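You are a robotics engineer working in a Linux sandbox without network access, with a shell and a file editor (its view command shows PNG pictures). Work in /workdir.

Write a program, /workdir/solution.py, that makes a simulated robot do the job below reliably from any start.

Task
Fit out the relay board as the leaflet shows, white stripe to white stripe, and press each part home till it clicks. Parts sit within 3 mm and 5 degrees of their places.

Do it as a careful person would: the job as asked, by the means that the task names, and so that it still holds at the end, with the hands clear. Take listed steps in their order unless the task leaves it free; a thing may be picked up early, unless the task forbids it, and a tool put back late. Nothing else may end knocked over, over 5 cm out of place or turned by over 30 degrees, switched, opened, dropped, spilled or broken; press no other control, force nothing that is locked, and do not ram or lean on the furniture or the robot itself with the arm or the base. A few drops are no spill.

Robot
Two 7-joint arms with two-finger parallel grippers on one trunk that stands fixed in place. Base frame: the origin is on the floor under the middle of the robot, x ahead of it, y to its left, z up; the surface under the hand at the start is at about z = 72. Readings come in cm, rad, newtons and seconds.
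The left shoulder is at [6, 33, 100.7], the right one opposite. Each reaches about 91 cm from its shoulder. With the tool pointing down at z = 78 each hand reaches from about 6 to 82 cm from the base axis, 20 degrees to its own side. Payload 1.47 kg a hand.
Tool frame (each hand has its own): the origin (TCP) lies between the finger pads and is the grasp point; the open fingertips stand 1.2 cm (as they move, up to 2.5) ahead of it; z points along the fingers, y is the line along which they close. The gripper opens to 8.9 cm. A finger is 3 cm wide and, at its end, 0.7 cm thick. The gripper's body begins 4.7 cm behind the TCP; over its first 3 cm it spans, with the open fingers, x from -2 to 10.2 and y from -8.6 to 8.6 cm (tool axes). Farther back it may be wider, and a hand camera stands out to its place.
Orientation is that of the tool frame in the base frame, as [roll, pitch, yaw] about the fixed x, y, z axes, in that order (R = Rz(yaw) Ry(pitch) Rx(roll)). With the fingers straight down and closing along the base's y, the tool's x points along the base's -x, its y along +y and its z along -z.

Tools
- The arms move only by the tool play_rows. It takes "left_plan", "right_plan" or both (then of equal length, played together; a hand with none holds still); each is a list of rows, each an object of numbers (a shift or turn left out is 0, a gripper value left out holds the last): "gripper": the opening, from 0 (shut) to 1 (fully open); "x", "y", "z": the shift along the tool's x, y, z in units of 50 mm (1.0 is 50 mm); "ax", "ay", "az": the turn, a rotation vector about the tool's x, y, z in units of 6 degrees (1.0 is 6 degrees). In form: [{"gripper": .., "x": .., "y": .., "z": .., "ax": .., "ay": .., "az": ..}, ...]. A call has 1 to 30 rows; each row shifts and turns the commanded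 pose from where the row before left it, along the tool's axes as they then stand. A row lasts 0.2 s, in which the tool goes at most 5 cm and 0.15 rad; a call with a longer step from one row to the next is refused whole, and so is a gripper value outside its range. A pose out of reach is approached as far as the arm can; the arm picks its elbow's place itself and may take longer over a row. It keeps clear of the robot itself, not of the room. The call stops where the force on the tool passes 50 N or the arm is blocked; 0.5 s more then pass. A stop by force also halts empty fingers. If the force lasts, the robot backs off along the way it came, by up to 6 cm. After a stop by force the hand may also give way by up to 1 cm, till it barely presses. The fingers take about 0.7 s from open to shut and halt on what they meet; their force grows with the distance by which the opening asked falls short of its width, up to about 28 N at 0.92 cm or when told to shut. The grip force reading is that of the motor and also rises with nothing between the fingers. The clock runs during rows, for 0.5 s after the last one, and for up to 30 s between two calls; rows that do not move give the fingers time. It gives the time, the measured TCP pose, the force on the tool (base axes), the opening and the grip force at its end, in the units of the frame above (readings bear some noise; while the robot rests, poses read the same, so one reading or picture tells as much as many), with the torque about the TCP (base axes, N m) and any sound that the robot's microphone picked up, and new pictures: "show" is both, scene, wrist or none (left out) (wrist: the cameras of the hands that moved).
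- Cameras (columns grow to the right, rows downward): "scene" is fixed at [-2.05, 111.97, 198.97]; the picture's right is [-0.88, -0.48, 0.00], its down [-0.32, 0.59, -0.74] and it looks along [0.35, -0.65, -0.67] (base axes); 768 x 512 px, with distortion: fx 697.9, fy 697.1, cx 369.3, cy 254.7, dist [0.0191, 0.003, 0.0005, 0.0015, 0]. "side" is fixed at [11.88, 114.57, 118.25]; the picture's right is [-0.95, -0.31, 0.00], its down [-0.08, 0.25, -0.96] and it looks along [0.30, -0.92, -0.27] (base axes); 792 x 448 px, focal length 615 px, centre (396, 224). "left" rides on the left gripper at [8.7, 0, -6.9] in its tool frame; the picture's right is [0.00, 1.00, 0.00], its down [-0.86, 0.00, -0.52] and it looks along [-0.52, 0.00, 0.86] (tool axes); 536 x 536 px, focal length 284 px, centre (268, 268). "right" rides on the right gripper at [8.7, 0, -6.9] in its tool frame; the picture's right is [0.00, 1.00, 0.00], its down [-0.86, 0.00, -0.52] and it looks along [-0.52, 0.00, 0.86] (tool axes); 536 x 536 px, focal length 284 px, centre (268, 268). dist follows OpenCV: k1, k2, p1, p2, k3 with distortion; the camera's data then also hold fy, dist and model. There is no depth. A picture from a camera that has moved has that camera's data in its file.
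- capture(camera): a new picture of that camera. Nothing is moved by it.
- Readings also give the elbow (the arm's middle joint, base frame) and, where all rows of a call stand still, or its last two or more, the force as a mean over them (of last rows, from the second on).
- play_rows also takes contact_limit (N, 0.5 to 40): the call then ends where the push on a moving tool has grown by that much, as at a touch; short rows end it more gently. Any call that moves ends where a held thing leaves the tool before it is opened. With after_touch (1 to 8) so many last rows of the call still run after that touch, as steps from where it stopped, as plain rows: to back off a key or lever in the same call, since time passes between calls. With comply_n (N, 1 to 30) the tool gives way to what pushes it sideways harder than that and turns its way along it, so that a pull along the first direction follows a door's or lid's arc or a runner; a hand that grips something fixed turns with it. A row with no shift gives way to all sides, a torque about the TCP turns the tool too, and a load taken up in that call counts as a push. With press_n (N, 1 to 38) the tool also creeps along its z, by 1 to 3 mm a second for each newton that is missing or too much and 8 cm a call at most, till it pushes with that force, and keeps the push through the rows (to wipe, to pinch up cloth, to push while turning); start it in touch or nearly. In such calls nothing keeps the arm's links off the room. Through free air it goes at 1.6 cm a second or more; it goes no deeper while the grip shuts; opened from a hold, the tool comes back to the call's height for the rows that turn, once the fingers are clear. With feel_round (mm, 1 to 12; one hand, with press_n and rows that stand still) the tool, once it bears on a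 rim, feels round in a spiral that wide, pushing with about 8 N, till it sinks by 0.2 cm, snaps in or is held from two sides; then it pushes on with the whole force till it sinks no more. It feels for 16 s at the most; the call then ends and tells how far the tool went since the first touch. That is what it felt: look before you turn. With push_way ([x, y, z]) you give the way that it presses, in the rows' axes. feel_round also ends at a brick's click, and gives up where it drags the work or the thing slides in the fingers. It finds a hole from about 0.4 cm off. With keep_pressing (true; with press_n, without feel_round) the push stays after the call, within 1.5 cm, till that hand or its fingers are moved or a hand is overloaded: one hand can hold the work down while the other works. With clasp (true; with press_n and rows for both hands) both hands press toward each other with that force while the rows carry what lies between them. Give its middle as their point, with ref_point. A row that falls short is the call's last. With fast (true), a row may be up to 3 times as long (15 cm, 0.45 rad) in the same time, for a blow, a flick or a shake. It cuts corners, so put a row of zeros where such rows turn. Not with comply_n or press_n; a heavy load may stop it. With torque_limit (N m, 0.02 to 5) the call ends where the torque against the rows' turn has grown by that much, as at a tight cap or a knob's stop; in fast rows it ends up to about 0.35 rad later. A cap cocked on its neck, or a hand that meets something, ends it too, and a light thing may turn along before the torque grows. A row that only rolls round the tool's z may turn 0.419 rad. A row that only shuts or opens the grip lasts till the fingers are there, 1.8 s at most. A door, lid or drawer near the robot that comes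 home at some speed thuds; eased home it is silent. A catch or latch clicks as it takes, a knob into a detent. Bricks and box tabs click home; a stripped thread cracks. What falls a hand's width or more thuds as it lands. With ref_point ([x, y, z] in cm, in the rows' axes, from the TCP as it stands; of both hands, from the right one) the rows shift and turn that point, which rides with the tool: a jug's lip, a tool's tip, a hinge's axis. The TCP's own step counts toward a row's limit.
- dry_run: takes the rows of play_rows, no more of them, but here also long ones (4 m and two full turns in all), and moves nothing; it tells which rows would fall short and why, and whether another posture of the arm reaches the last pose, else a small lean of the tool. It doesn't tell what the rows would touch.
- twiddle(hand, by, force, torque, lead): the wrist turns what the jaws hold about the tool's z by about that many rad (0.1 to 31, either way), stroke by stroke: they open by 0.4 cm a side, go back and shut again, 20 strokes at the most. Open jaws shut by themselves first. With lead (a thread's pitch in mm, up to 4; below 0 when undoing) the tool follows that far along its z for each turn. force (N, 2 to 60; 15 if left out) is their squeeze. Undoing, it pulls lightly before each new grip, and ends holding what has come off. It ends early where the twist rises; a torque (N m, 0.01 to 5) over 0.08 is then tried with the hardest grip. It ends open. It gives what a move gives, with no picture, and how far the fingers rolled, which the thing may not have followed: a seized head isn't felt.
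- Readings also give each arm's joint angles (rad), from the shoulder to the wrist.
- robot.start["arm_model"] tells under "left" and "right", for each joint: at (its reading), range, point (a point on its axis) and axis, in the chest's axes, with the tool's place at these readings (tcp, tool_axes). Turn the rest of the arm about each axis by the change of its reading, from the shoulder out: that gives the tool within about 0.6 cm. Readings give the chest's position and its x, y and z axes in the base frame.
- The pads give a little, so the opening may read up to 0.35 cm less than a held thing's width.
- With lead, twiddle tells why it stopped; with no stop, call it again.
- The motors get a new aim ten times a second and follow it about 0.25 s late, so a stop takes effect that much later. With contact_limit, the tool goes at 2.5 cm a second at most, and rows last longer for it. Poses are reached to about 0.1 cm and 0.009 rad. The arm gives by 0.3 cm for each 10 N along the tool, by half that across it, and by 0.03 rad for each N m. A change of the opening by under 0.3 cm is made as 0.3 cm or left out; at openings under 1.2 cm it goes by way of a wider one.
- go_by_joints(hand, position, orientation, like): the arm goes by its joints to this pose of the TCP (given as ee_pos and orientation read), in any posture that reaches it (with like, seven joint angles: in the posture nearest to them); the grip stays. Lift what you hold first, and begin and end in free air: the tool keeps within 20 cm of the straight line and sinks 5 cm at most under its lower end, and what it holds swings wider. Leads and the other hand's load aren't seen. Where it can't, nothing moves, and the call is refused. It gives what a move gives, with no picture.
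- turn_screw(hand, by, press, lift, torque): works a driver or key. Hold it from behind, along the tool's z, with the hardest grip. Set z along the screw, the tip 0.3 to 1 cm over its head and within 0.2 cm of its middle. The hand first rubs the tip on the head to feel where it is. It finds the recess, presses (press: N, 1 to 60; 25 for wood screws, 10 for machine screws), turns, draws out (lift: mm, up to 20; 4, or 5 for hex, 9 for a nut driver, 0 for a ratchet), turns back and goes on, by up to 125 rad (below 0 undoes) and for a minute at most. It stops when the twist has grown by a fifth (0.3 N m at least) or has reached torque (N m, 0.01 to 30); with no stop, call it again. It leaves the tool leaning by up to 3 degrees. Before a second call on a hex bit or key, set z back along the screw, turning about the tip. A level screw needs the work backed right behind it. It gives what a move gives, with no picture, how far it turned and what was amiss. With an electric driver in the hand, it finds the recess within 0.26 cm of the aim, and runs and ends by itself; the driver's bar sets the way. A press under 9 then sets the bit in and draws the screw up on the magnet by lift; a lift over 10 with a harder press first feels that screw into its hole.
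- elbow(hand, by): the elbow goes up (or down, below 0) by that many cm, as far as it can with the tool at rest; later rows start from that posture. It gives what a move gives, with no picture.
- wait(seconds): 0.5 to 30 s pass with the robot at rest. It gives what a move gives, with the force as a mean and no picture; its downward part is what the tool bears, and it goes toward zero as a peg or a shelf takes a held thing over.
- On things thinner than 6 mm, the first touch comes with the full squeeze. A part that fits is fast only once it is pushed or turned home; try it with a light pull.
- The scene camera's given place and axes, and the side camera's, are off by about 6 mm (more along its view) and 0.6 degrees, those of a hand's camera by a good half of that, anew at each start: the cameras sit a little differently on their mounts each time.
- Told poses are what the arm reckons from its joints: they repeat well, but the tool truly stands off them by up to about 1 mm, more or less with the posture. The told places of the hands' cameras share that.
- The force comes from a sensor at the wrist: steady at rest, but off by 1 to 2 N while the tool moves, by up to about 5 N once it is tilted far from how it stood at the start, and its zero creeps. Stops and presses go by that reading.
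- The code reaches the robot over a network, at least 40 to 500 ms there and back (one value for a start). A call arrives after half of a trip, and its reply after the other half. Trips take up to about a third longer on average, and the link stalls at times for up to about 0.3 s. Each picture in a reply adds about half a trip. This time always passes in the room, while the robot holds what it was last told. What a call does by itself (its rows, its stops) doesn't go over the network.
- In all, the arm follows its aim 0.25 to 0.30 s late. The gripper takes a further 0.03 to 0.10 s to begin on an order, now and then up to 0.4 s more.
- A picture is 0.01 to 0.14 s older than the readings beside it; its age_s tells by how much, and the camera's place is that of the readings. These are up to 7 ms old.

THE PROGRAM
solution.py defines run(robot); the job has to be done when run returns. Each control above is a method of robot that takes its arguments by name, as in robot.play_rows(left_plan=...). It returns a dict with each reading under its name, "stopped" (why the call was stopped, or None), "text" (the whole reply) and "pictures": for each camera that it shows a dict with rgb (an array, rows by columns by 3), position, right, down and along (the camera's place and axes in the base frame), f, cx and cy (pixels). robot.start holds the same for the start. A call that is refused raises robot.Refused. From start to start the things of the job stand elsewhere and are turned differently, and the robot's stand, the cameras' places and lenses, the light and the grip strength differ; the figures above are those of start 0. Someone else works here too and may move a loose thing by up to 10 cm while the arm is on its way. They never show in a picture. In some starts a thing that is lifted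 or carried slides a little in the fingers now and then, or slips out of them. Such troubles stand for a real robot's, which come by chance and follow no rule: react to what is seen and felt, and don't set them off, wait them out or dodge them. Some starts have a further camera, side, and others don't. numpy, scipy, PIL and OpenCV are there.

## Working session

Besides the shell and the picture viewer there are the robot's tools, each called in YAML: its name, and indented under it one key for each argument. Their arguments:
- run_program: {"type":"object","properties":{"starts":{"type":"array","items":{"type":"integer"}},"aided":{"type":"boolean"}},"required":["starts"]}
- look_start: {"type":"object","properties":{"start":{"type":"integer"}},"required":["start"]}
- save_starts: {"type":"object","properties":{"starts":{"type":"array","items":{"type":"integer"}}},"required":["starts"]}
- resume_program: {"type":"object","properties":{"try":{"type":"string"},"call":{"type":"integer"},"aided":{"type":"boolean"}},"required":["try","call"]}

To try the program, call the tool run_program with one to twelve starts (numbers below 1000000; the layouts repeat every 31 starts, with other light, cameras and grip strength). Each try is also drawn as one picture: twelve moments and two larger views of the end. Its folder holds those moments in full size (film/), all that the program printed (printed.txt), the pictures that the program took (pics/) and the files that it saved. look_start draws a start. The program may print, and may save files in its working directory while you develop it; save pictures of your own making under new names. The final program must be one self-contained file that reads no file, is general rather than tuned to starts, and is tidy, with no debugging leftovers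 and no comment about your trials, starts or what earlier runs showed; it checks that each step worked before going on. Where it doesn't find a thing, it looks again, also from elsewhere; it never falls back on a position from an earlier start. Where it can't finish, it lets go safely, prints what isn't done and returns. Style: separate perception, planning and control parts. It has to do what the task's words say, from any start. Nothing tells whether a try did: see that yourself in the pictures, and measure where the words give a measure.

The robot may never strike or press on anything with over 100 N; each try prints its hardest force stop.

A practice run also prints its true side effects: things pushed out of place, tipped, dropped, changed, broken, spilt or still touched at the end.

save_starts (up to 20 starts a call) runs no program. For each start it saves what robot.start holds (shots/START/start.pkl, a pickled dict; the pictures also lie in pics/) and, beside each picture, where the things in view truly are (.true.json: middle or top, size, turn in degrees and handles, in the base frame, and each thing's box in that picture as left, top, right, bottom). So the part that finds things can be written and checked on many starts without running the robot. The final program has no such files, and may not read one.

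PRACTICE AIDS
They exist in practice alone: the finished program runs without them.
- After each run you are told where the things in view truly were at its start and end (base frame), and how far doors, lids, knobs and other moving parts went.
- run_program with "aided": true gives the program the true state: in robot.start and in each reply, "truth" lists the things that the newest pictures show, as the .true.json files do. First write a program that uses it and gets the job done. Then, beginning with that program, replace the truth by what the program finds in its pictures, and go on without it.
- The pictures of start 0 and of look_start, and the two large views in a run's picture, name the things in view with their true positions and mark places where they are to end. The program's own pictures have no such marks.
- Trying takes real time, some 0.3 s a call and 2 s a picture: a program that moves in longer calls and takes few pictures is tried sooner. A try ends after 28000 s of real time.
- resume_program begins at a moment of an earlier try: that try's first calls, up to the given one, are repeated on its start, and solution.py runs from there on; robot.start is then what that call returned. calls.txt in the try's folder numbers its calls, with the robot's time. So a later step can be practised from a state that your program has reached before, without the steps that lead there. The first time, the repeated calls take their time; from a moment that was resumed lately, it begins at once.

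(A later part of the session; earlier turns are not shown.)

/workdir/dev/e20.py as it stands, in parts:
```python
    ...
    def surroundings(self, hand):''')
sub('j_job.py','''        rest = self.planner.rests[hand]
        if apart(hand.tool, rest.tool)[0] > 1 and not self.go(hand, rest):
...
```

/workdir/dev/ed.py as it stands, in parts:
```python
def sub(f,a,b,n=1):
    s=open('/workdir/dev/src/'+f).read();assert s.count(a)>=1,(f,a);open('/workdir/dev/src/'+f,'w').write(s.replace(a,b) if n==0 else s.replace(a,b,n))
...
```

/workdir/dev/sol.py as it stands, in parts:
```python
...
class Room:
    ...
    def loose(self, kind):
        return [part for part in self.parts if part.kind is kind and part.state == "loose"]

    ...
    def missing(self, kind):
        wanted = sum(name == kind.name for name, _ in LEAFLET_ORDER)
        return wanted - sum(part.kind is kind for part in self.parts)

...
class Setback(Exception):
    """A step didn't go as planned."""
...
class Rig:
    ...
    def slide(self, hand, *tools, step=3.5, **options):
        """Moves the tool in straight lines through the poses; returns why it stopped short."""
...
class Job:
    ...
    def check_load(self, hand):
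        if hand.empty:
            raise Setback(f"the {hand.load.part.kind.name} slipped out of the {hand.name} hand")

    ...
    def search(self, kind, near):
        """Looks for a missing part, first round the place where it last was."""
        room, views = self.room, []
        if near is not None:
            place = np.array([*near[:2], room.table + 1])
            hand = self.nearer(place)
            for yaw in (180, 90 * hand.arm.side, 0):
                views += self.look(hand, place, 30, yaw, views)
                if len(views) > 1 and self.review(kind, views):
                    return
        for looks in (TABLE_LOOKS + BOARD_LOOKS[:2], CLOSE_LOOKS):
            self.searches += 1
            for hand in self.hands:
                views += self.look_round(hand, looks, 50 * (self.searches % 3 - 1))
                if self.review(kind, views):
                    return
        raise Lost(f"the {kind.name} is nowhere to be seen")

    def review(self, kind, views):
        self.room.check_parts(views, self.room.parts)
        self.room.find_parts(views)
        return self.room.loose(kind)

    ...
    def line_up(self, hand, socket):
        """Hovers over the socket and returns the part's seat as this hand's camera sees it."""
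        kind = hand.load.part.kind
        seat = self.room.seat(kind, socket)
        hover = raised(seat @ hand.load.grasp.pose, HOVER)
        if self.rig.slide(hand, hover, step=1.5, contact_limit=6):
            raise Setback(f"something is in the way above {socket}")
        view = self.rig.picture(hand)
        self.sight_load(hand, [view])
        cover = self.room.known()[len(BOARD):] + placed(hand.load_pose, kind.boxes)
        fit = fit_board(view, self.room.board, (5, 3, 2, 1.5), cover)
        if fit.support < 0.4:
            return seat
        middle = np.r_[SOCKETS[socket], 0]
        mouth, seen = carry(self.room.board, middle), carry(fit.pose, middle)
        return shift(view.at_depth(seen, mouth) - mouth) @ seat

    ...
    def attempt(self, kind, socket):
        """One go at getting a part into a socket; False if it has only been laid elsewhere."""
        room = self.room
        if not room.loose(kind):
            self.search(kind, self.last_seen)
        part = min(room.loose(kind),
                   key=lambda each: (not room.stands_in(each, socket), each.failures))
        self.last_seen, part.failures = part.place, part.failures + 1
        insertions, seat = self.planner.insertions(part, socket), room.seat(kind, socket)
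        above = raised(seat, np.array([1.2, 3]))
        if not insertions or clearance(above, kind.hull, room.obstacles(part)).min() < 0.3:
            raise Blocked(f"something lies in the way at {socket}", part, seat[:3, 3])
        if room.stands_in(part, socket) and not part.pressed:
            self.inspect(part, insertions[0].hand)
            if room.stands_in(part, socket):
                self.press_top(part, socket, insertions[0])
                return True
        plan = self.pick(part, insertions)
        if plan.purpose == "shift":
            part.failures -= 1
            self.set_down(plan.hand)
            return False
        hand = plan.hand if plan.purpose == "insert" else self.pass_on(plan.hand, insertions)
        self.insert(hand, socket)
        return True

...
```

```bash
cd /workdir/dev; cat src/h_plan.py
```

```text
# ======================================================================================
# Planning: postures, routes, grasps and hand-overs
# ======================================================================================

DOWN = frame(np.diag([1.0, -1.0, -1.0]))
CAMERA_SEAT = np.array([8.7, 0, -6.9])
CAMERA_TILT = 31.1
JOINT_WEIGHTS = np.array([0.5, 1, 0.5, 1, 0.5, 0.5, 0.1])
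APPROACH = 6.0
WAY_IN = np.array([APPROACH, 2, -0.3])
LIFT = 7.0
RELEASE = 0.55
LEAST_GAP = 0.12
LEAST_ARM_GAP = 0.8
MEETING_PLACES = [(45, 0, 10), (45, 0, 13), (51, 0, 13), (39, 0, 11), (45, 8, 12), (45, -8, 12)]

# A goal is a tool pose with the posture to take there. A grasp is the tool's pose in a part's
# frame, with the part's width between the pads and the opening with which to come in.
Goal = namedtuple("Goal", "tool joints cost")
Grasp = namedtuple("Grasp", "pose width opening")
Insertion = namedtuple("Insertion", "cost hand roll lean joints")
Pick = namedtuple("Pick", "hand grasp goal purpose")
Pass = namedtuple("Pass", "giving taking insertion grasp")


def first(count, options):
    return itertools.islice(options, count)


def back_off(tool, distance):
    return tool @ frame(position=np.multiply.outer(distance, -Z))


def raised(tool, height):
    return frame(position=np.multiply.outer(height, Z)) @ tool


def slant(tools):
    """Degrees by which the fingers don't point straight down."""
    return np.degrees(np.arccos(np.clip(-tools[..., 2, 2], -1, 1)))


def grip_width(kind, closing):
    """A part's width along a direction of its frame."""
    return 2 * (kind.half[0] if kind.round else kind.corners[:, np.abs(closing[:2]).argmax()].max())


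def top_grasp(kind, roll, lean, cover):
    """The grasp from above, with the camera turned by roll from the stripe."""
    pose = shift(0, 0, kind.top - cover) @ turn(Z, roll) @ DOWN @ turn(Y, lean)
    width = grip_width(kind, pose[:3, 1])
    spare = PAD_HALF * abs(np.sin(np.radians(lean)))
    return Grasp(back_off(pose, fingertip(width) + 0.6 * spare), width, width + 1.3)


def taking_grasp(kind, giving, insertion):
    """The deepest grasp for an insertion that keeps clear of the giving hand, and its cost."""
    giver = placed(giving.pose, hand_boxes(giving.width))
    for tool in back_off(giving.pose, np.array([0, 2, 5])):
        giver += placed(tool, hand_boxes(giving.width + 2 * RELEASE))
    for less in (0, 0.1, 0.2, 0.3, 0.4):
        taking = top_grasp(kind, insertion.roll, insertion.lean, kind.covers[1] - less)
        tools = back_off(taking.pose, np.array([0, 2, APPROACH]))
        if all(clearance(tools, hand_boxes(width), giver, 0.3).min() > 0.2
               for width in (taking.width, taking.opening)):
            return taking, 3 * less
    return None, None


def passing_grasps(part):
    """Tool poses in a part's frame that pinch its pin end and leave its top free.

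    Returns the poses, the widths and the costs.
    """
    kind, rows = part.kind, []
    near_square = np.add.outer((0, 90, 180, 270), (0, -5, 5, -10, 10)).ravel()
    rolls = range(0, 360, 10) if kind.round else near_square
    from_side = frame(np.c_[-Z, -Y, -X])
    lying = abs(part.pose[2, 2]) < 0.7
    for roll, lean in itertools.product(rolls, [-5, 5, *range(-40, 41, 10)]):
        facing = turn(Z, roll) @ from_side @ turn(Y, lean)
        tilt = slant(part.pose @ facing)
        if tilt > (42 if lying else 72):
            continue
        width = grip_width(kind, facing[:3, 1])
        square = roll if kind.round else 90 * np.round(roll / 90)
        deep = 0.35 if kind.round else grip_width(kind, turn(Z, square)[:3, 0]) / 2
        faces = [ground_grid((0.05 - deep, deep), (0.05 - kind.top, kind.top), side, 0.1)
                 for side in (width / 2, -width / 2)]
        faces = carry(turn(Z, square), np.reshape(faces, (2, -1, 3))[..., [0, 2, 1]])
        edge = kind.covers[0] - kind.top - 0.6 * deep * np.tan(np.radians(abs(lean)))
        pivot = shift(0, 0, edge) @ facing @ shift(PAD_HALF, 0, 0)
        local = carry(inverse(pivot), faces)
        depths = np.arange(-1.0, (1.0 if kind.round else deep) + 0.1, 0.1)
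        under = (np.abs(local[..., 0]) < PAD_HALF) & (local[..., 2] < depths[:, None, None])
        full = 2 * deep * kind.covers[0]
        for depth, area in zip(depths, 0.01 * under.sum(2).min(1)):
            if area > min(0.6 * full, 0.9) * (1.5 if kind.round else 1):
                cost = 2 * max(0, 1 - area / full) + (tilt / 35) ** 2 + (lean / 25) ** 2 * lying
                cost += abs(roll - square) / 6 + kind.round * max(0, 0.9 - depth)
                rows.append((back_off(pivot, fingertip(width) - depth), width, cost))
    return rows


def any_grasps(part):
    """Tool poses in a part's frame whose pads meet it at two places opposite each other.

    Such a grasp is good enough to carry the part elsewhere. Returns what passing_grasps does.
    """
    rows, skin = [], part.kind.surface
    asides, depths = np.array(list(itertools.product(np.arange(-1.6, 1.7, 0.4),
                                                     np.arange(-1.2, 1.3, 0.2)))).T
    leans = [np.eye(4)] + [turn(Z, way) @ turn(X, tilt) @ turn(Z, -way)
                           for tilt in (15, 30) for way in range(0, 360, 60)]
    heading = np.degrees(np.arctan2(part.pose[1, 2], part.pose[0, 2]))
    for lean, yaw in itertools.product(leans, range(0, 180, 10)):
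        facing = frame(part.pose[:3, :3].T) @ turn(Z, heading) @ lean @ turn(Z, yaw) @ DOWN
        local = carry(inverse(facing), skin)
        x, y, z = local.T
        inward = np.minimum(PAD_HALF - np.abs(x - asides[:, None]), depths[:, None] - z)
        ends, rims, patches = [], 0, []
        for side in (1, -1):
            reach = np.where(inward > 0.22, side * y, -9)
            ends.append(reach.max(1))
            rims = np.maximum(rims, np.where(inward > -0.08, side * y, -9).max(1) - ends[-1])
            touching = (reach > ends[-1][:, None] - 0.05)[..., None]
            patches.append([pick(np.where(touching, local[:, ::2], far), 1)
                            for pick, far in ((np.min, 9), (np.max, -9))])
        (low_a, high_a), (low_b, high_b) = patches
        overlap = np.minimum(high_a, high_b) - np.maximum(low_a, low_b)
        width = np.ceil((ends[0] + ends[1]) * 10) / 10
        skew = np.linalg.norm(np.minimum(overlap, 0), axis=1) / np.maximum(width, 0.1)
        cost = 6 * skew - np.clip(overlap, 0, 0.7).sum(1) + (slant(lean @ DOWN) / 35) ** 2
        cost += 0.5 * np.abs(asides) + np.maximum(0, 0.5 - depths)
        for i in np.nonzero((width > 0.7) & (rims < 0.07) & (skew < 0.3))[0]:
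            pose = facing @ shift(asides[i], (ends[0][i] - ends[1][i]) / 2,
                                  depths[i] - fingertip(width[i]))
            rows += [(pose, width[i], cost[i]), (pose @ turn(Z, 180), width[i], cost[i])]
    return rows


class Planner:
    """Chooses poses and postures that the arms reach and that keep clear of everything."""

    def __init__(self, room, hands):
        self.room, self.hands = room, hands
        self.rests = {}
        for hand in hands.values():
            side = hand.arm.side
            tool = shift(36, 33 * side, room.table + 26) @ turn(Z, 140 * side) @ DOWN
            self.rests[hand] = self.reach(hand, tool[None], alone=True, like=np.zeros(7))

    def other(self, hand):
        return self.hands[OTHER[hand.name]]

    def arm_gap(self, hand, joints, other_joints=None):
        """For each posture, the gap between the arm and the room or the other arm."""
        balls, other, room = hand.arm.balls(joints), self.other(hand), self.room
        tall = [box for box in room.obstacles() if box.pose[2, 3] + box.half[2] > room.table + 9]
        gaps = [box_distance(box, balls) for box in tall + [room.slab(4)]]
        if other_joints is not None:
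            to_balls = np.linalg.norm(balls[..., None, :] - other.arm.balls(other_joints), axis=-1)
            other_hand = placed(other.arm.tool(other_joints), other.boxes)
            gaps += [(to_balls - BALLS[:, 4]).min(-1) - 2]
            gaps += [box_distance(box, balls) - 1 for box in other_hand]
        return (np.min(gaps, 0) - BALLS[:, 4]).min(-1)

    def reach(self, hand, tools, other_joints=None, alone=False, like=None):
        """The best posture at the first tool pose from which the arm follows the rest, or None.

        It keeps clear of the other arm, as that stands or in other_joints, unless it is alone.
        It is near to the posture like, or else to the present one.
        """
        (joints,), (valid,) = hand.arm.solve(tools[:1])
        if not valid.any():
            return None
        joints, swivel = joints[valid], np.tile(SWIVELS, 2)[valid]
        joints = np.array([*itertools.accumulate(tools[1:], hand.arm.follow, initial=joints)])
        smooth = np.abs(joints - joints[0]).max((0, 2)) < 0.9
        valid = smooth & hand.arm.holds(joints, tools[:, None]).all(0)
        if other_joints is None and not alone:
            other_joints = self.other(hand).joints
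        gap = self.arm_gap(hand, joints, other_joints).min(0)
        strain = 4 * np.maximum(0, 0.95 - joints[..., 3]) + 4 * np.maximum(0, 0.5 - joints[..., 5])
        strain += 3 * np.maximum(0, np.abs(joints[..., ::2]) - [2.6, 1.8, 2.6, 2.6]).sum(-1)
        cost = strain.max(0) + 0.3 * np.maximum(0, 4 - gap) + (swivel / 45) ** 2
        travel = np.abs(joints[0] - (hand.joints if like is None else like)) @ JOINT_WEIGHTS
        valid &= gap > LEAST_ARM_GAP
        best = np.where(valid, cost + 0.4 * travel, np.inf).argmin()
        return Goal(tools[0], joints[0, best], cost[best]) if valid[best] else None

    def can_slide(self, hand, tool):
        """Whether the arm keeps clear when the tool goes straight to a pose from where it is."""
        joints = hand.arm.follow(hand.joints, tool)
        return self.arm_gap(hand, joints, self.other(hand).joints) > LEAST_ARM_GAP

    def surroundings(self, hand):
        """What a travelling hand has to keep clear of."""
        other = self.other(hand)
        return self.room.obstacles() + [self.room.slab(3.2)] + placed(other.tool, other.boxes)

    def route(self, hand, goal):
        """Postures through which the arm gets to a goal by its joints, or None."""
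        obstacles, other = self.surroundings(hand), self.other(hand)
        other_balls = other.arm.balls(other.joints)

        def gaps(joints):
            tools = hand.arm.tool(joints)
            inside = carry(inverse(tools), other_balls)
            to_arm = np.min([box_distance(box, inside) - BALLS[:, 4] for box in hand.boxes], (0, 2))
            to_room = np.minimum(clearance(tools, hand.boxes, obstacles), to_arm - 1)
            return np.c_[to_room, self.arm_gap(hand, joints, other.joints)]

        at_start, at_goal = gaps(np.array([hand.joints, goal.joints]))
        if at_goal.min() < 0.4:
            return None
        needed = np.minimum(1.8, np.minimum(at_start, at_goal) - 0.15)

        @functools.cache
        def clear(i, j):
            steps = int(np.abs(stops[i] - stops[j]) @ [25, 40, 25, 30, 15, 20, 8]) + 3
            joints = np.linspace(stops[i], stops[j], min(steps, 90))
            path = hand.arm.tool(joints)[:, :3, 3]
            stray = np.linalg.norm(path - np.linspace(path[0], path[-1], len(path)), axis=1).max()
            if stray > 17 or path[:, 2].min() < path[[0, -1], 2].min() - 4:
                return False
            return not hand.refused(stops[i], stops[j]) and (gaps(joints) > needed).all()

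        stops = [hand.joints, goal.joints]
        if clear(0, 1):
            return stops[1:]
        stops += self.detours(hand, goal)
        vias = range(2, len(stops))
        paths = [(0, *some, 1) for count in (1, 2) for some in itertools.permutations(vias, count)]
        paths.sort(key=lambda path: len(path) + np.abs(np.diff(np.take(stops, path, 0).T)).sum())
        for path in paths:
            if all(clear(i, j) for i, j in zip(path, path[1:])):
                return [stops[i] for i in path[1:]]
        return None

    def detours(self, hand, goal):
        """Postures with the hand higher and nearer to the robot than on its way to a goal."""
        for share in (0, 0.5, 1):
            joints = hand.joints + share * (goal.joints - hand.joints)
            tool = hand.arm.tool(joints)
            inward = unit((hand.arm.shoulder + 30 * X - tool[:3, 3]) * [1, 0.5, 0])
            moves = np.array([(0, 5), (6, 5), (4, 12), (14, 10), (24, 14)]) @ [inward, Z]
            for postures, valid in zip(*hand.arm.solve(frame(position=moves) @ tool)):
                if valid.any():
                    postures = postures[valid]
                    cost = np.abs(postures - joints).sum(1)
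                    cost += np.maximum(0, 3 - self.arm_gap(hand, postures, self.other(hand).joints))
                    yield postures[cost.argmin()]

    def looks(self, hand, target, distance, yaw, earlier=()):
        """Goals from which the camera sees a place, the best first; yaw is the camera's side."""
        off_axis = np.radians(CAMERA_TILT - (12 if distance > 21 else 3))
        outward = unit((target - hand.arm.shoulder) * [1, 1, 0])
        options = list(itertools.product(range(-165, 181, 15), (0, 12, 24, 36, -12), (1, 1.25)))
        turned, lean, farther = np.array(options).T
        tools = turn(np.cross(outward, Z), lean) @ turn(Z, yaw + turned) @ DOWN
        rays = tools[:, :3, :3] @ [np.sin(off_axis), 0, -np.cos(off_axis)]
        eyes = target + distance * farther[:, None] * rays
        tools[:, :3, 3] = eyes - tools[:, :3, :3] @ CAMERA_SEAT
        cost = np.abs(turned) / 40 + np.abs(lean) / 18 + 4 * (farther - 1)
        for view in earlier:
            newness = np.linalg.norm(rays - unit(view.eye - target), axis=1)
            cost += 10 * np.maximum(0, 0.65 - newness)
        cost += 5 * hidden(eyes, target + Z, self.room.fixtures + [self.room.slab(-1)])
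        free = clearance(tools, hand.boxes, self.surroundings(hand)) > 1.8
        for i in sorted(np.nonzero(free)[0], key=cost.__getitem__):
            goal = self.reach(hand, tools[[i]])
            if goal and goal.cost < 3:
                yield goal

    def insertions(self, part, socket):
        """The ways in which a hand can hold a part to press it into its socket, the best first."""
        kind, obstacles = part.kind, self.room.obstacles(part)
        seat, found = self.room.seat(kind, socket), []
        rolls = range(-105, 106, 15) if kind.round else (0, 90, 180, 270)
        for roll, lean in itertools.product(rolls, (0, 8, -8, 16, -16)):
            grasp = top_grasp(kind, roll, lean, kind.covers[1])
            tools = raised(seat @ grasp.pose, WAY_IN)
            boxes = hand_boxes(grasp.width + 2 * RELEASE)
            gap = clearance(tools, boxes, obstacles).min()
            cost = abs(lean) / 12 + max(0, 1 - gap)
            cost += abs(roll) / 60 if kind.round else (grasp.width > grip_width(kind, X)) * 0.5
            for hand in self.hands.values():
                goal = gap > 0.25 and self.reach(hand, tools, alone=True)
                if goal:
                    found.append(Insertion(cost + goal.cost, hand, roll, lean, goal.joints))
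        return sorted(found, key=lambda insertion: insertion.cost)

    def passes(self, giver, kind, grasp, insertions):
        """Ways to pass on a part that the giver has in this grasp, the best first."""
        taker, choices = self.other(giver), []
        for insertion in [insertion for insertion in insertions if insertion.hand is taker][:25]:
            taking, cost = taking_grasp(kind, grasp, insertion)
            if taking:
                choices.append((insertion.cost + cost, insertion, taking))
        choices.sort(key=lambda choice: choice[0])
        side, options = giver.arm.side, []
        for (cost, insertion, taking), tip, swing, spin, (x, y, z) in itertools.product(
                choices[:5], (25, 35, 45, 55, 65), (0, 25, -25), (0, 25, -25), MEETING_PLACES):
            facing = turn(Z, swing) @ turn(X, -side * tip) @ turn(Z, 90 * side) @ DOWN
            part = facing @ inverse(grasp.pose)
            part = frame(part[:3, :3], (x, y, self.room.table + z)) @ turn(Z, spin)
            slants = slant(part @ np.array([grasp.pose, taking.pose]))
            extra = ((slants / 45) ** 2).sum() + abs(swing) / 50 + (abs(x - 45) + abs(y) + z) / 20
            options.append((cost + extra, part, insertion, taking))
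        options.sort(key=lambda option: option[0])
        obstacles = self.room.obstacles() + [self.room.slab(2)]
        for _, part, insertion, taking in options[:150]:
            giving = back_off(part @ grasp.pose, np.array([0, APPROACH]))
            coming = back_off(part @ taking.pose, np.array([APPROACH, 0]))
            if clearance(np.r_[giving, coming], hand_boxes(4.5), obstacles).min() > 1.5:
                give = self.reach(giver, giving, alone=True)
                if give and give.cost < 1.5:
                    take = self.reach(taker, coming, give.joints, like=insertion.joints)
                    if take and take.cost < 1.5:
                        yield Pass(give, take, insertion, taking)

    def picks(self, part, insertions):
        """Ways to pick a part up, the best first: to insert it, to pass it on, or to shift it."""
        kind, obstacles = part.kind, self.room.obstacles(part)
        for _, hand, roll, lean, _ in insertions if part.pose[2, 2] > 0.9 else ():
            grasp = top_grasp(kind, roll, lean, kind.covers[1])
            tools = back_off(part.pose @ grasp.pose, np.array([APPROACH, 2, 0]))
            goal = self.reach(hand, tools, alone=True)
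            if goal and clearance(tools, hand_boxes(grasp.opening), obstacles).min() > LEAST_GAP:
                yield Pick(hand, grasp, goal, "insert")
        givers = {self.other(insertion.hand): insertion.cost for insertion in insertions[::-1]}
        for hand, grasp, goal in first(20, self.grasps(part, passing_grasps(part), givers)):
            if goal.cost < 3 and next(self.passes(hand, kind, grasp, insertions), None):
                yield Pick(hand, grasp, goal, "pass")
        either = dict.fromkeys(self.hands.values(), 0)
        for hand, grasp, goal in first(20, self.grasps(part, any_grasps(part), either)):
            if next(self.set_downs(hand, part, grasp), None):
                yield Pick(hand, grasp, goal, "shift")

    def grasps(self, part, rows, hands):
        """Those of the grasps that one of the hands can make; hands maps each to an extra cost."""
        if not rows:
            return
        poses, widths, costs = map(np.array, zip(*rows))
        tools, obstacles, options = part.pose @ poses, self.room.obstacles(part), []
        for width in set(widths):
            rows = np.nonzero(widths == width)[0]
            rows = rows[clearance(tools[rows], hand_boxes(width), [self.room.slab(0)]) > 0.13]
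            shut = clearance(tools[rows], hand_boxes(width), obstacles, 0.6)
            rows, shut = rows[shut > LEAST_GAP], shut[shut > LEAST_GAP]
            for spare in (0.6, 0.35, 0.22) if len(rows) else ():
                boxes = hand_boxes(width + 2 * spare)
                way = [back_off(tools[rows], distance) for distance in (0, 2.5, APPROACH)]
                gap = np.min([shut] + [clearance(stage, boxes, obstacles, 0.6) for stage in way], 0)
                cost, free = costs[rows] + 3 * (0.6 - spare) + 4 * (0.6 - gap), gap > LEAST_GAP
                options += [(own + extra, i, hand, width + 2 * spare)
                            for own, i in zip(cost[free], rows[free])
                            for hand, extra in hands.items()]
        options.sort(key=lambda option: option[0])
        tried, queue = set(), []
        for cost, i, hand, opening in options + [(np.inf, None, None, None)]:
            while queue and queue[0][0] <= cost:
                yield heapq.heappop(queue)[2]
            key = hand and (hand.name, *np.round(poses[i, :3, :3], 2).ravel())
            if key and key not in tried:
                tried.add(key)
                way = np.array([back_off(tools[i], APPROACH), tools[i], raised(tools[i], LIFT)])
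                goal = self.reach(hand, way, self.rests[self.other(hand)].joints)
                if goal and self.clear_of_rest(hand, tools[i]):
                    found = hand, Grasp(poses[i], widths[i], opening), goal
                    heapq.heappush(queue, (cost + goal.cost, len(tried), found))

    def clear_of_rest(self, hand, tool):
        """Whether a hand at this pose, or above it, keeps clear of the other at rest."""
        boxes = hand_boxes(FULL_OPEN)
        resting = placed(self.rests[self.other(hand)].tool, boxes)
        return clearance(raised(tool, np.array([0, 8.0])), boxes, resting, 4.0).min() > 3.5

    def set_downs(self, hand, part, grasp):
        """Goals above bare table, with the tool pose that lays the part down there."""
        room, kind = self.room, part.kind
        facing = frame(hand.tool[:3, :3]) @ inverse(grasp.pose) if hand.load else part.pose
        up = facing[2, :3] * ([1, 1, abs(facing[2, 2]) > 0.8] if kind.round else 1)
        if not kind.round or up[2]:
            up = np.sign(up) * (np.abs(up) == np.abs(up).max())
        flat = frame(Rotation.align_vectors(Z, unit(up))[0].as_matrix())
        heading = np.degrees(np.arctan2(-flat[1, 2], -flat[0, 2]))
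        on_round_side = kind.round and not up[2]
        lowest = kind.half[0] if on_round_side else -carry(flat, kind.corners)[:, 2].min()
        spots = ground_grid((34, 56), (-22, 23), room.table, 2.0).reshape(-1, 3)
        bare = ndimage.uniform_filter(np.float32(room.bare > 0.4 * room.seen), 9)
        cells = ((spots - room.grid[0, 0])[:, :2] / 0.5).astype(int)
        gap = np.min([box_distance(box, spots + Z) for box in room.obstacles(part)], 0)
        cost = np.maximum(0, 7 - gap) + np.linalg.norm(spots[:, :2] - [44, 0], axis=1) / 8
        cost += 5 * (1 - bare[cells[:, 0], cells[:, 1]])
        boxes = hand_boxes(grasp.width + 2 * RELEASE)
        for i, yaw in itertools.product(cost.argsort()[:8], (0, 45, -45, 90, -90, 135, -135, 180)):
            tool = shift(spots[i] + lowest * Z) @ turn(Z, yaw - heading) @ flat @ grasp.pose
            tool = raised(tool, max(0, 0.1 - clearance(tool[None], boxes, [room.slab(0)])[0]))
            tools = raised(tool, np.array([APPROACH, 0]))
            free = clearance(tools, boxes, room.obstacles(part)).min() > 0.5
            if free and self.clear_of_rest(hand, tool):
                goal = self.reach(hand, tools, self.rests[self.other(hand)].joints)
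                if goal and goal.cost < 1.5:
                    yield goal
```

```bash
cd /workdir/dev; cp -r src src_029; cat > e23.py <<'E'
from ed import *
sub('j_job.py','''                if len(views) > 1 and self.review(kind, views):
                    return
''','''                if len(views) > 1 and self.review(kind, views) and not room.missing(kind):
                    return
            if room.loose(kind):
                return
''')
sub('j_job.py','''        if not room.loose(kind):
            self.search(kind, self.last_seen)
''','''        if not room.loose(kind) or room.missing(kind) and self.last_seen is not None:
            self.search(kind, self.last_seen)
''')
sub('j_job.py','''        if self.rig.slide(hand, hover, step=1.5, contact_limit=6):
            raise Setback(f"something is in the way above {socket}")
''','''        if self.rig.slide(hand, hover, step=1.5, contact_limit=6):
            self.check_load(hand)
            raise Setback(f"something is in the way above {socket}")
''')
E
python e23.py; python build.py dev; awk 'length>100' sol.py; cat hook.py; cat sb.sh
```

```text
# ---- development hook (not part of the final program)
import pickle as _pickle, time as _time, traceback as _tb
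np.set_printoptions(precision=2, suppress=True, linewidth=200)
_TN = {'red relay': 'red relay', 'blue relay': 'blue relay', 'terminal block': 'terminal block',
       'fuse': 'yellow fuse', 'capacitor': 'large capacitor'}


class _Dev:
    log = None; calls = []; t = 0; n = 0; truth = []; depth = 0; ims = []; labels = []; dumps = []


def _log(*a):
    _Dev.log.write('%3d %6.1f %s%s\n' % (_Dev.n, _Dev.t, '  ' * _Dev.depth, ' '.join(map(str, a)))); _Dev.log.flush()


def _err(kind, pose):
    T = [t for t in _Dev.truth if t['name'] == _TN[kind.name]]
    if not T: return 'no truth'
    c = carry(pose, np.array([0, 0, -0.55]))
    t = min(T, key=lambda t: np.linalg.norm(t['centre'] - c)); z = pose[:3, 2]
    tilt = np.degrees(np.arccos(np.clip(z[2], -1, 1)))
    az = np.degrees(np.arctan2(z[1], z[0])) if tilt > 30 else np.degrees(np.arctan2(pose[1, 0], pose[0, 0]))
    return 'err %s dyaw %.0f tilt %.1f (true %s)' % (c - t['centre'], (t['yaw'] - az + 180) % 360 - 180, tilt, t['tilt'])


def _overlay(kind, pose, v, label):
    c = v.project(pose[:3, 3]); r = max(8, int(3.6 * v.focal / np.linalg.norm(v.eye - pose[:3, 3]))); k = 200 / (2 * r)
    M = np.array([[k, 0, 100 - k * c[0]], [0, k, 100 - k * c[1]]]); im = cv2.warpAffine(v.raw, M, (200, 200), flags=cv2.INTER_CUBIC)
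    im = (255 * (im / 255.) ** 0.7).astype(np.uint8)
    o = kind.outline(carry(inverse(pose), v.eye)); p = v.project(carry(pose, o[:, :3]))
    for u, sg in zip(p, o[:, 6]):
        u = ((u - c) * k + 100).round().astype(int)
        if (u >= 0).all() and (u < 199).all(): im[u[1]:u[1] + 2, u[0]:u[0] + 2] = (255, 0, 255) if sg else (0, 255, 255)
    cv2.putText(im, label, (2, 14), 0, 0.45, (255, 255, 0), 1)
    _Dev.ims.append(im)


class _Spy:
    def __init__(self, robot):
        self.robot, self.start, self.Refused = robot, robot.start, robot.Refused
        _Dev.calls.append(('start', {}, dict(robot.start, pictures={c: dict(p, rgb=cv2.imencode('.png', p['rgb'])[1]) for c, p in robot.start['pictures'].items() if c in HANDS})))

    def __getattr__(self, name):
        def call(**kw):
            try:
                r = getattr(self.robot, name)(**kw)
            except self.Refused as e:
                _Dev.calls.append((name, kw, str(e))); _log('REFUSED', name, str(e)[:300]); raise
            _Dev.n += 1; _Dev.t = r.get('t', _Dev.t)
            keep = dict(r)
            if r.get('pictures'):
                keep['pictures'] = {c: dict(p, rgb=cv2.imencode('.png', p['rgb'])[1]) for c, p in r['pictures'].items()}
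                _Dev.truth = r.get('truth', [])
            _Dev.calls.append((name, kw, keep))
            if name != 'capture':
                h = kw.get('hand') or ('left' if 'left_plan' in kw else 'right')
                opts = {k: v for k, v in kw.items() if k in ('contact_limit', 'press_n', 'feel_round')}
                extra = [l for l in r['text'].split('\n') if re.search('heard|felt|sank|short|slid|touch', l)]
                if name == 'go_by_joints':
                    opts = 'dq %.2f' % np.abs(np.array(r[h + '_joint angles']) - kw['like']).max()
                _log('.', name[:4], h[0], np.array(r[h + '_ee_pos']), 'F', np.round(r[h + '_contact_force'], 0), 'w', r[h + '_width'], opts or '', (r['stopped'] or '')[:90], ' | '.join(extra)[:200])
            return r
        return call


def _show(a):
    if isinstance(a, Hand): return a.name
    if isinstance(a, Part): return '%s@%s' % (a.kind.name, a.place)
    if isinstance(a, Kind): return a.name
    if isinstance(a, str): return a
    if isinstance(a, Pick): return 'Pick(%s %s slant %.0f spare %.2f)' % (a.hand.name, a.purpose, slant(a.goal.tool), a.grasp.opening - a.grasp.width)
    if isinstance(a, Pass): return 'Pass(roll %d lean %d)' % (a.insertion.roll, a.insertion.lean)
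    return ''


def _trace(cls, name):
    f = getattr(cls, name)

    def g(self, *a, **k):
        _log('>', name, *map(_show, a)); _Dev.depth += 1; t0 = _time.process_time()
        try:
            r = f(self, *a, **k)
        except Setback as e:
            _Dev.depth -= 1; _log('< SETBACK', name, e.args[0]); raise
        except Exception:
            _Dev.depth -= 1; _log('< CRASH', _tb.format_exc()); print('CRASH', _tb.format_exc()[-400:]); raise
        _Dev.depth -= 1; _log('<', name, _show(r), 'cpu %.1f' % (_time.process_time() - t0)); return r
    setattr(cls, name, g)


for _n in 'attempt recover survey search inspect pick set_down present pass_on line_up insert confirm fit finish make_room check_board press_top'.split():
    if hasattr(Job, _n): _trace(Job, _n)


def _sight(name):
    f = getattr(Finder, name)

    def g(self, x, *a, **k):
        s = f(self, x, *a, **k)
        _log('  %s %s %dv' % (name, self.kind.name, len(self.views)), s.pose[:3, 3], 'sup %.2f merit %.2f' % (s.support, s.merit), s.convincing, _err(self.kind, s.pose))
        for v in self.views[:2]: _overlay(self.kind, s.pose, v, '%d %s %.2f' % (_Dev.n, name, s.support))
        return s
    setattr(Finder, name, g)


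_sight('near'); _sight('anyhow')
_sight_load = Job.sight_load


def _sl(self, hand, views, *a, **k):
    before = hand.load_pose; r = _sight_load(self, hand, views, *a, **k)
    d = untwist(inverse(before) @ hand.load_pose)
    _log('  load moved', d[:3], np.degrees(d[3:]), _err(hand.load.part.kind, hand.load_pose))
    _overlay(hand.load.part.kind, hand.load_pose, views[0], '%d load' % _Dev.n); return r


Job.sight_load = _sl
_line_up = Job.line_up


def _lu(self, hand, socket):
    r = _line_up(self, hand, socket); _log('  seat', r[:3, 3], 'moved', r[:3, 3] - self.room.seat(hand.load.part.kind, socket)[:3, 3], 'toolz %.2f' % (r @ hand.load.grasp.pose)[2, 3]); return r


Job.line_up = _lu
_looks_home = Room.looks_home
_FORCE = False


def _lh(self, part, socket, views):
    r = _looks_home(self, part, socket, views); _log('  looks_home', socket, r)
    return r and not (_FORCE and len(views) > 1)


Room.looks_home = _lh
_run = run


def run(robot, save=True):
    _Dev.log = open('log.txt', 'w')
    try:
        _run(_Spy(robot))
    except Exception:
        _log(_tb.format_exc()); print('CRASH', _tb.format_exc()[-600:])
    finally:
        if save:
            _pickle.dump(_Dev.calls, open('calls.pkl', 'wb'))
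        for i in range(0, len(_Dev.ims), 48):
            ims = _Dev.ims[i:i + 48]; ims += [ims[0] * 0] * (-len(ims) % 8)
            cv2.imwrite('fits%d.jpg' % (i // 48), np.vstack([np.hstack(ims[j:j + 8]) for j in range(0, len(ims), 8)])[..., ::-1])
#!/bin/bash
grep "SETBACK\|REFUSED\|50 N\|looks_home.*False" ../runs/$1_start*/log.txt | sed 's/..\/runs\///; s/log.txt://; s/  */ /g' | awk '{k=$1 $2} k!=p{print} {p=k}' | cut -c1-150; python summ.py $1
python t36.py $1
```

```bash
cd /workdir/dev; cat src/a_geometry.py src/b_models.py
```

```text
"""Fits out the relay board: red relay, three blue relays, terminal block, fuse, capacitor.

The parts lie on their sides. One hand picks a part up by the pin end of its body and passes it
to the other, which takes it by the top, lines it up with its socket in the wrist camera and
presses it home. Lengths are in cm, forces in N, poses are 4 x 4 matrices.
"""
import copy
import functools
import heapq
import itertools
import operator
import re
from collections import namedtuple

import cv2
import numpy as np
from scipy import ndimage
from scipy.optimize import least_squares
from scipy.spatial.transform import Rotation

# ======================================================================================
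# Geometry
# ======================================================================================

X, Y, Z = np.eye(3)
SIGNS = np.array(list(itertools.product((-1.0, 1.0), repeat=3)))
Box = namedtuple("Box", "pose half paint")


def unit(v):
    return v / np.maximum(np.linalg.norm(v, axis=-1, keepdims=True), 1e-9)


def frame(rotation=np.eye(3), position=(0, 0, 0)):
    pose = np.zeros(np.broadcast_shapes(np.shape(rotation)[:-2], np.shape(position)[:-1]) + (4, 4))
    pose[..., :3, :3], pose[..., :3, 3], pose[..., 3, 3] = rotation, position, 1
    return pose


def shift(*position):
    return frame(position=np.ravel(position))


def turn(axis, degrees):
    return frame(Rotation.from_rotvec(np.multiply.outer(np.radians(degrees), axis)).as_matrix())


def twist(vector):
    """The pose for a shift and a rotation vector, given as six numbers."""
    return frame(Rotation.from_rotvec(vector[..., 3:]).as_matrix(), vector[..., :3])


def untwist(pose):
    turned = Rotation.from_matrix(pose[..., :3, :3]).as_rotvec()
    return np.concatenate([pose[..., :3, 3], turned], -1)


def inverse(pose):
    back = np.swapaxes(pose[..., :3, :3], -1, -2)
    return frame(back, -(back @ pose[..., :3, 3:])[..., 0])


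def carry(pose, points):
    """Points given in a pose's frame, in the outer frame. Several poses give several sets."""
    origin = pose[..., :3, 3] if pose.ndim == 2 else pose[..., None, :3, 3]
    return points @ np.swapaxes(pose[..., :3, :3], -1, -2) + origin


def apart(a, b):
    """Distance and angle in degrees between two poses."""
    step = untwist(inverse(a) @ b)
    return np.linalg.norm(step[:3]), np.degrees(np.linalg.norm(step[3:]))


def between(a, b, share):
    return a @ twist(share * untwist(inverse(a) @ b))


def span(x, y, z, paint=None):
    """The box between the given limits."""
    limits = np.array([x, y, z], float)
    return Box(shift(limits.mean(1)), np.abs(limits[:, 1] - limits[:, 0]) / 2, paint)


def placed(pose, boxes, grow=0.0):
    return [Box(pose @ b.pose, b.half + grow, b.paint) for b in boxes]


def box_distance(box, points):
    """Signed distance of points from a box."""
    beyond = np.abs(carry(inverse(box.pose), points)) - box.half
    return np.linalg.norm(np.maximum(beyond, 0), axis=-1) + np.minimum(beyond.max(-1), 0)


def box_skin(box, pitch):
    """Points all over a box's surface."""
    axes = [np.linspace(-1, 1, int(np.ceil(2 * h / pitch)) + 1) for h in box.half]
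    grid = np.stack(np.meshgrid(*axes), -1).reshape(-1, 3)
    return carry(box.pose, grid[np.abs(grid).max(1) == 1] * box.half)


def cast(eye, rays, box):
    """How many ray lengths from the eye each ray enters the box; infinite where it misses."""
    start = carry(inverse(box.pose), eye)
    ray = rays @ box.pose[:3, :3] + 1e-9
    a, b = (-box.half - start) / ray, (box.half - start) / ray
    enter, leave = np.minimum(a, b).max(-1), np.maximum(a, b).min(-1)
    return np.where((enter < leave) & (leave > 0), enter, np.inf)


def hidden(points, eye, boxes):
    """Which points have a box between them and the eye."""
    return np.any([cast(eye, points - eye, box) < 1 for box in boxes], 0)


def box_gap(relative, half_a, half_b):
    """The widest gap that a plane leaves between two boxes; relative is b's pose in a's frame."""
    axes, offset = relative[:, :3, :3], relative[:, :3, 3]
    spread = np.abs(axes)
    offset_b = (axes * offset[..., None]).sum(1)
    gaps = [np.abs(offset) - half_a - (spread * half_b[:, None]).sum(2),
            np.abs(offset_b) - half_b - (spread * half_a[..., None]).sum(1)]
    for i in range(3):
        j, k = (i + 1) % 3, (i + 2) % 3
        reach = half_a[:, [j]] * spread[:, k] + half_a[:, [k]] * spread[:, j]
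        reach += np.roll(half_b, 1, 1) * np.roll(spread[:, i], -1, 1)
        reach += np.roll(half_b, -1, 1) * np.roll(spread[:, i], 1, 1)
        distance = np.abs(offset[:, [k]] * axes[:, j] - offset[:, [j]] * axes[:, k])
        sine = np.hypot(axes[:, j], axes[:, k])
        gaps.append(np.where(sine > 0.05, (distance - reach) / np.maximum(sine, 0.05), -np.inf))
    return np.max(gaps, (0, 2))


def clearance(poses, boxes, obstacles, enough=3.0):
    """For each pose, the gap between the boxes that ride on it and the obstacles, up to enough."""
    riding = poses[:, None] @ np.array([b.pose for b in boxes])
    halves = np.array([b.half for b in boxes])
    least, middles = np.full(len(poses), float(enough)), riding[..., :3, 3]
    if not len(poses):
        return least
    radii, hubs = np.linalg.norm(halves, axis=1) + enough, middles.mean(0)
    strays = np.linalg.norm(middles - hubs, axis=-1).max(0)
    for obstacle in obstacles:
        if (box_distance(obstacle, hubs) > radii + strays).all():
            continue
        pose, box = np.nonzero(box_distance(obstacle, middles) < radii)
        if len(pose):
            relative = inverse(obstacle.pose) @ riding[pose, box]
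            np.minimum.at(least, pose, box_gap(relative, obstacle.half[None], halves[box]))
    return least


def climb(score, guesses, spread, rng, rounds=7, size=300):
    """Random search for the pose near the guesses that scores best; spread is six numbers."""
    poses, scores = guesses, score(guesses)
    for scale in np.geomspace(1, 0.06, rounds):
        best = np.argsort(-scores)[:10]
        moves = twist(rng.normal(size=(size, 6)) * scale * np.array(spread))
        fresh = poses[rng.choice(best, size)] @ moves
        poses, scores = np.r_[poses[best], fresh], np.r_[scores[best], score(fresh)]
    return poses[scores.argmax()], scores.max()


def ground_grid(x, y, z, pitch):
    """A level grid of points between the given limits."""
    axes = np.meshgrid(np.arange(*x, pitch), np.arange(*y, pitch), indexing="ij")
    return np.stack(np.broadcast_arrays(*axes, z), -1)


def segment(start, end, pitch=0.25, inset=0.1):
    """Rows of (point, direction) along a straight edge."""
    start, end = np.array(start, float), np.array(end, float)
    count = max(1, round(np.linalg.norm(end - start) / pitch))
    share = inset + (1 - 2 * inset) * (np.arange(count)[:, None] + 0.5) / count
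    return np.c_[start + share * (end - start), np.tile(unit(end - start), (count, 1))]


def rectangle(x, y, z, pitch=0.25, inset=0.1):
    """The edges of a level rectangle, counter-clockwise."""
    corners = [(x[1], y[1], z), (x[0], y[1], z), (x[0], y[0], z), (x[1], y[0], z)]
    return np.concatenate([segment(corners[i - 1], corners[i], pitch, inset) for i in range(4)])

# ======================================================================================
# What the things look like
# ======================================================================================

HANDS = ("left", "right")
OTHER = {"left": "right", "right": "left"}
TABLE_GUESS = 72.0
WORK_AREA = ((20, 95), (-75, 55))
PARTS_RANGE = 50.0
FULL_OPEN = 8.88
PAD_HALF = 1.5

# The board's frame lies level with the socket tops; x points to the sockets' white stripes.
SOCKET_HEIGHT = 2.65
SOCKET_HALF = 1.654
PCB_LEVEL = -1.55
SOCKETS = {"MAIN": (3.3, 8.1), "COIL 1": (3.3, 2.7), "COIL 2": (3.3, -2.7), "COIL 3": (3.3, -8.1),
           "24 V IN": (-3.3, 6.8), "FUSE": (-3.3, 0.0), "4700 uF": (-3.3, -6.8)}
LEAFLET_ORDER = [("red relay", "MAIN"), ("blue relay", "COIL 1"), ("blue relay", "COIL 2"),
                 ("blue relay", "COIL 3"), ("terminal block", "24 V IN"), ("fuse", "FUSE"),
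                 ("capacitor", "4700 uF")]
PCB_X, PCB_Y = (-7.25, 7.75), (-11.5, 11.5)
BOARD = [span((-7.7, 8.3), (-13.5, 13.5), (-SOCKET_HEIGHT, -2.25), "grey"),
         span(PCB_X, PCB_Y, (PCB_LEVEL - 0.16, PCB_LEVEL), "pcb")]
BOARD += [span((x - SOCKET_HALF, x + SOCKET_HALF), (y - SOCKET_HALF, y + SOCKET_HALF),
               (PCB_LEVEL, 0), "socket") for x, y in SOCKETS.values()]
GREY_SPOTS = np.array([(x - 1.2, y - 1, 0) for x, y in SOCKETS.values()])

# The holders' and the leaflet's frames lie on the table, the leaflet's at the middle of its foot.
HOLDER = span((-6.25, 6.25), (-5.5, 5.5), (0, 1.6), "holder")
LEAFLET_SLOPE = turn(Y, 27)
LEAFLET, = placed(LEAFLET_SLOPE, [span((0, 14), (-21, 21), (0, 30), "clutter")])
CLUTTER_HEIGHT = 7.0
WALL_MARGIN = 0.5


def board_outline():
    """Rows of (point, direction, sign); the sign is 1 where the left side is the brighter."""
    rows = [(rectangle(PCB_X, PCB_Y, PCB_LEVEL, 1.2), 0)]
    for name, (x, y) in SOCKETS.items():
        across = (y - SOCKET_HALF, y + SOCKET_HALF)
        rows.append((rectangle((x - SOCKET_HALF, x + SOCKET_HALF), across, 0, 0.6), 0))
        if name != "FUSE":
            rows.append((rectangle((x + 1.26, x + 1.632), (y - 1.318, y + 1.318), 0.01, 0.45), 1))
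    return np.concatenate([np.c_[edge, np.full(len(edge), sign)] for edge, sign in rows])


BOARD_OUTLINE = board_outline()


def fingertip(width):
    """How far the fingertips stand ahead of the TCP at this opening."""
    return np.sqrt(5.5 ** 2 - (width / 2 - 0.8935) ** 2) - 3.004


def finger_boxes(width):
    tip, inner, boxes = fingertip(width), width / 2, []
    for half, y, z in ((PAD_HALF, (inner, inner + 0.7), (tip - 3.7, tip)),
                       (0.9, (inner + 0.7, inner + 1.4), (tip - 3.7, tip - 0.75)),
                       (1.5, (inner + 0.4, inner + 2.2), (tip - 5.0, tip - 3.7)),
                       (1.7, (inner + 0.2, inner + 3.6), (tip - 6.4, tip - 5.0)),
                       (1.9, (inner * 0.7, max(6.4, inner + 4.1)), (-9.0, tip - 6.4))):
        boxes += [span((-half, half), np.multiply(side, y), z, "hand") for side in (1, -1)]
    return boxes


HAND_BODY = [span((-2.0, 2.0), (-5.2, 5.2), (-7.0, -4.7), "hand"),
             span((-3.75, 3.75), (-5.2, 5.2), (-15.0, -7.0), "hand"),
             span((-6.0, -3.75), (-1.8, 1.8), (-15.0, -8.3), "hand")]
HAND_CAMERA = span((3.75, 11.2), (-2.4, 2.4), (-11.0, -4.7), "hand")


def hand_boxes(width):
    return finger_boxes(width) + HAND_BODY + [HAND_CAMERA]


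def pad_outline():
    """Edges of the open fingers that stand out in the hand's own camera."""
    y, z = FULL_OPEN / 2, fingertip(FULL_OPEN)
    edges = np.r_[segment((-1.1, y + 0.068, z), (1.0, y + 0.068, z)),
                  segment((-1.5, y + 0.028, z - 3.0), (-1.5, y + 0.028, z - 0.4)),
                  segment((1.5, y + 0.62, z - 0.123), (1.5, y + 0.3, z - 0.123), 0.1),
                  segment((1.5, y + 0.763, z - 0.9), (1.5, y + 0.763, z - 0.1))]
    return np.c_[np.r_[edges, edges * [1, -1, 1, 1, -1, 1]], np.zeros(2 * len(edges))]


BLADE_LENGTH = 1.1
BODY, GREY = 0, 1


class Kind:
    """A kind of part. Its frame lies in the body's middle; z points to its top, x to its stripe.

    half is the body's half size. Blades are (x, y, half size in x, half size in y). rolls are the
    turns about z that leave the body as it is, which only the stripe tells apart. covers is how
    much of the body the pads take at the pin end and at the top. From these follow the hull that
    has to keep clear, and the edges, the coloured skin and the stripe that pictures show.
    """

    def __init__(self, name, paint, half, blades, rolls, covers, **details):
        self.name, self.paint, self.half, self.covers = name, paint, np.array(half), covers
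        self.rolls, self.round, self.rocks = np.array(rolls), len(rolls) > 4, "rim" in details
        x, y, self.top = half
        below = (-self.top - BLADE_LENGTH, -self.top)
        self.blades = [span((a - dx, a + dx), (b - dy, b + dy), below, "part")
                       for a, b, dx, dy in blades]
        self.hull = [Box(np.eye(4), self.half, "part")]
        self.edges, self.skin = [], []
        if self.round:
            self.shape_can(**details)
        else:
            self.shape_block(**details)
        for blade in self.blades:
            self.add_box(blade, GREY, 0.25)
        self.edges, self.skin = np.concatenate(self.edges), np.concatenate(self.skin)
        self.boxes = self.hull + self.blades
        self.corners = np.concatenate([carry(b.pose, SIGNS * b.half) for b in self.boxes])
        points = np.concatenate([box_skin(box, 0.3) for box in self.boxes])
        outer = np.min([box_distance(box, points) for box in self.hull], 0) > -0.02
        self.surface = points[outer][np.unique(np.round(points[outer] * 6), True, axis=0)[1]]

    def add_edges(self, edges, sign=0):
        self.edges.append(np.c_[edges, np.full(len(edges), sign)])

    def add_skin(self, points, normals, area, paint):
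        """Rows of (point, normal times area, paint)."""
        self.skin.append(np.c_[points, np.broadcast_to(normals * area, points.shape),
                               np.full(len(points), paint)])

    def add_box(self, box, paint, pitch=0.4, lids=(1, -1)):
        faces = [(axis, side) for axis in (0, 1) for side in (1, -1)] + [(2, side) for side in lids]
        for axis, side in faces:
            area = 4 * np.prod(np.delete(box.half, axis))
            if area > 0.2:
                counts = np.ceil(2 * box.half / pitch)
                axes = [(2 * np.arange(n) + 1) / n - 1 for n in counts]
                axes[axis] = [side]
                grid = np.stack(np.meshgrid(*axes), -1).reshape(-1, 3) * box.half
                normal = side * np.eye(3)[axis]
                self.add_skin(carry(box.pose, grid), normal, area / len(grid), paint)
        corners = carry(box.pose, SIGNS * box.half)
        for i, j in itertools.combinations(range(8), 2):
            along = np.nonzero(SIGNS[i] != SIGNS[j])[0]
            if len(along) == 1 and box.half[along[0]] > 0.15:
                if along[0] == 2 or SIGNS[i, 2] in lids or SIGNS[i, 2] > 0:
                    self.add_edges(segment(corners[i], corners[j], 0.22))

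    def shape_block(self, stripe=None, base=0.0, rim=None):
        x, y, top = self.half
        shoulder = top - (rim[2] if rim else 0)
        self.add_box(span((-x, x), (-y, y), (base - top, shoulder)), BODY,
                     lids=[1] * (not rim) + [-1] * (not base))
        if base:
            self.add_box(span((-x, x), (-y, y), (-top, base - top)), GREY, lids=[-1])
        if rim:
            self.hull.append(span((-rim[0], rim[0]), (-rim[1], rim[1]), (shoulder, top), "part"))
            self.add_box(self.hull[-1], BODY)
        self.stripe = np.zeros((0, 6))
        if stripe:
            across, along = stripe[:2], (-stripe[2], stripe[2])
            self.add_edges(rectangle(across, along, top, 0.22), 1)
            line = segment((np.mean(across), along[0], top), (np.mean(across), along[1], top), 0.2)
            self.stripe = np.c_[line[:, :3], np.tile(Z, (len(line), 1))]

    def shape_can(self, stripe, chamfer, disc):
        radius, _, top = self.half
        facet = np.array([radius * np.cos(np.pi / 16), radius * np.sin(np.pi / 16), top])
        self.hull = [Box(turn(Z, angle), facet, "part") for angle in np.arange(0, 180, 22.5)]
        out = turn(Z, np.arange(5, 360, 10))[:, :3, 0]
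        for ring, z, sign in ((radius, -top, 0), (radius - chamfer, top - chamfer, 0),
                              (disc, top, 1)):
            self.add_edges(np.c_[ring * out + z * Z, np.cross(Z, out)], sign)
        for ring, z, area in ((0.4 * radius, -top, 0.2), (0.8 * radius, -top, 0.39),
                              (radius, top, 0.15)):
            self.add_skin(ring * out[::3] + z * Z, np.sign(z) * Z, area, GREY)
        for z in np.linspace(-0.9, 0.9, 10) * top:
            self.add_skin(radius * out[::2] + z * Z, out[::2], 4 * np.pi * radius * top / 180, GREY)
        for side in (1, -1):
            foot = radius * turn(Z, side * stripe)[:3, 0]
            ends = [foot - top * Z, foot + (top - 3 * chamfer) * Z, foot * disc / radius + top * Z]
            self.add_edges(segment(*ends[:2][::side], 0.25), 1)
            self.add_edges(segment(*[end + chamfer * Z for end in ends[1:][::side]], 0.1, 0.2), 1)
        out = turn(Z, np.linspace(-0.85, 0.85, 7) * stripe)[:, :3, 0]
        on_side = [np.c_[radius * out + z * top * Z, out] for z in (-0.6, 0, 0.6)]
        on_top = np.c_[(radius + disc) / 2 * out + top * Z, unit(out / 3 + Z)]
        self.stripe = np.concatenate(on_side + [on_top])

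    def nearest(self, pose, expected):
        """The pose or, for a part without a stripe, its twin if that is more as expected."""
        twins = [pose] if len(self.stripe) else pose @ turn(Z, self.rolls)
        return min(twins, key=lambda twin: apart(twin, expected)[1])

    def outline(self, eye):
        """The edges that show from an eye given in the part's frame."""
        core = placed(np.eye(4), self.hull, -0.1 if self.round else -0.015)
        edges = self.edges[~hidden(self.edges[:, :3], eye, core)]
        radius, distance = self.half[0], np.hypot(*eye[:2])
        if not self.round or distance < 1.5 * radius:
            return edges
        angles = np.arctan2(eye[1], eye[0]) + np.array([1, -1]) * np.arccos(radius / distance)
        feet = radius * turn(Z, np.degrees(angles))[:, :3, 0]
        sides = np.concatenate([segment(p - self.top * Z, p + self.top * Z, 0.2) for p in feet])
        return np.r_[edges, np.c_[sides, np.zeros(len(sides))]]


RELAY = dict(half=(1.38, 1.38, 1.34), rolls=(0, 90, 180, 270), covers=(1.2, 1.1), base=0.25,
             stripe=(0.72, 1.2, 1.2),
             blades=[(0.87, 0, 0.04, 0.315), (0, 0.84, 0.315, 0.04), (0, -0.84, 0.315, 0.04),
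                     (-0.7, 0, 0.315, 0.04)])
KINDS = {kind.name: kind for kind in (
    Kind("red relay", "red", **RELAY),
    Kind("blue relay", "blue", **RELAY),
    Kind("terminal block", "green", (0.725, 1.293, 1.045), rolls=(0, 180), covers=(0.8, 0.9),
         blades=[(0.27, 0, 0.04, 0.2), (-0.15, 0.8, 0.2, 0.04), (-0.15, -0.8, 0.2, 0.04)],
         stripe=(0.38, 0.64, 1.17)),
    Kind("fuse", "yellow", (0.4, 1.44, 1.085), rolls=(0, 180), covers=(0.9, 0.9),
         blades=[(0, 0.8, 0.04, 0.4), (0, -0.8, 0.04, 0.4)], rim=(0.595, 1.48, 0.38)),
    Kind("capacitor", "grey", (1.49, 1.49, 1.99), rolls=range(0, 360, 4), covers=(2.0, 1.6),
         blades=[(0, 0.5, 0.25, 0.04), (0, -0.6, 0.04, 0.25)],
         stripe=27, chamfer=0.06, disc=1.175))}
```

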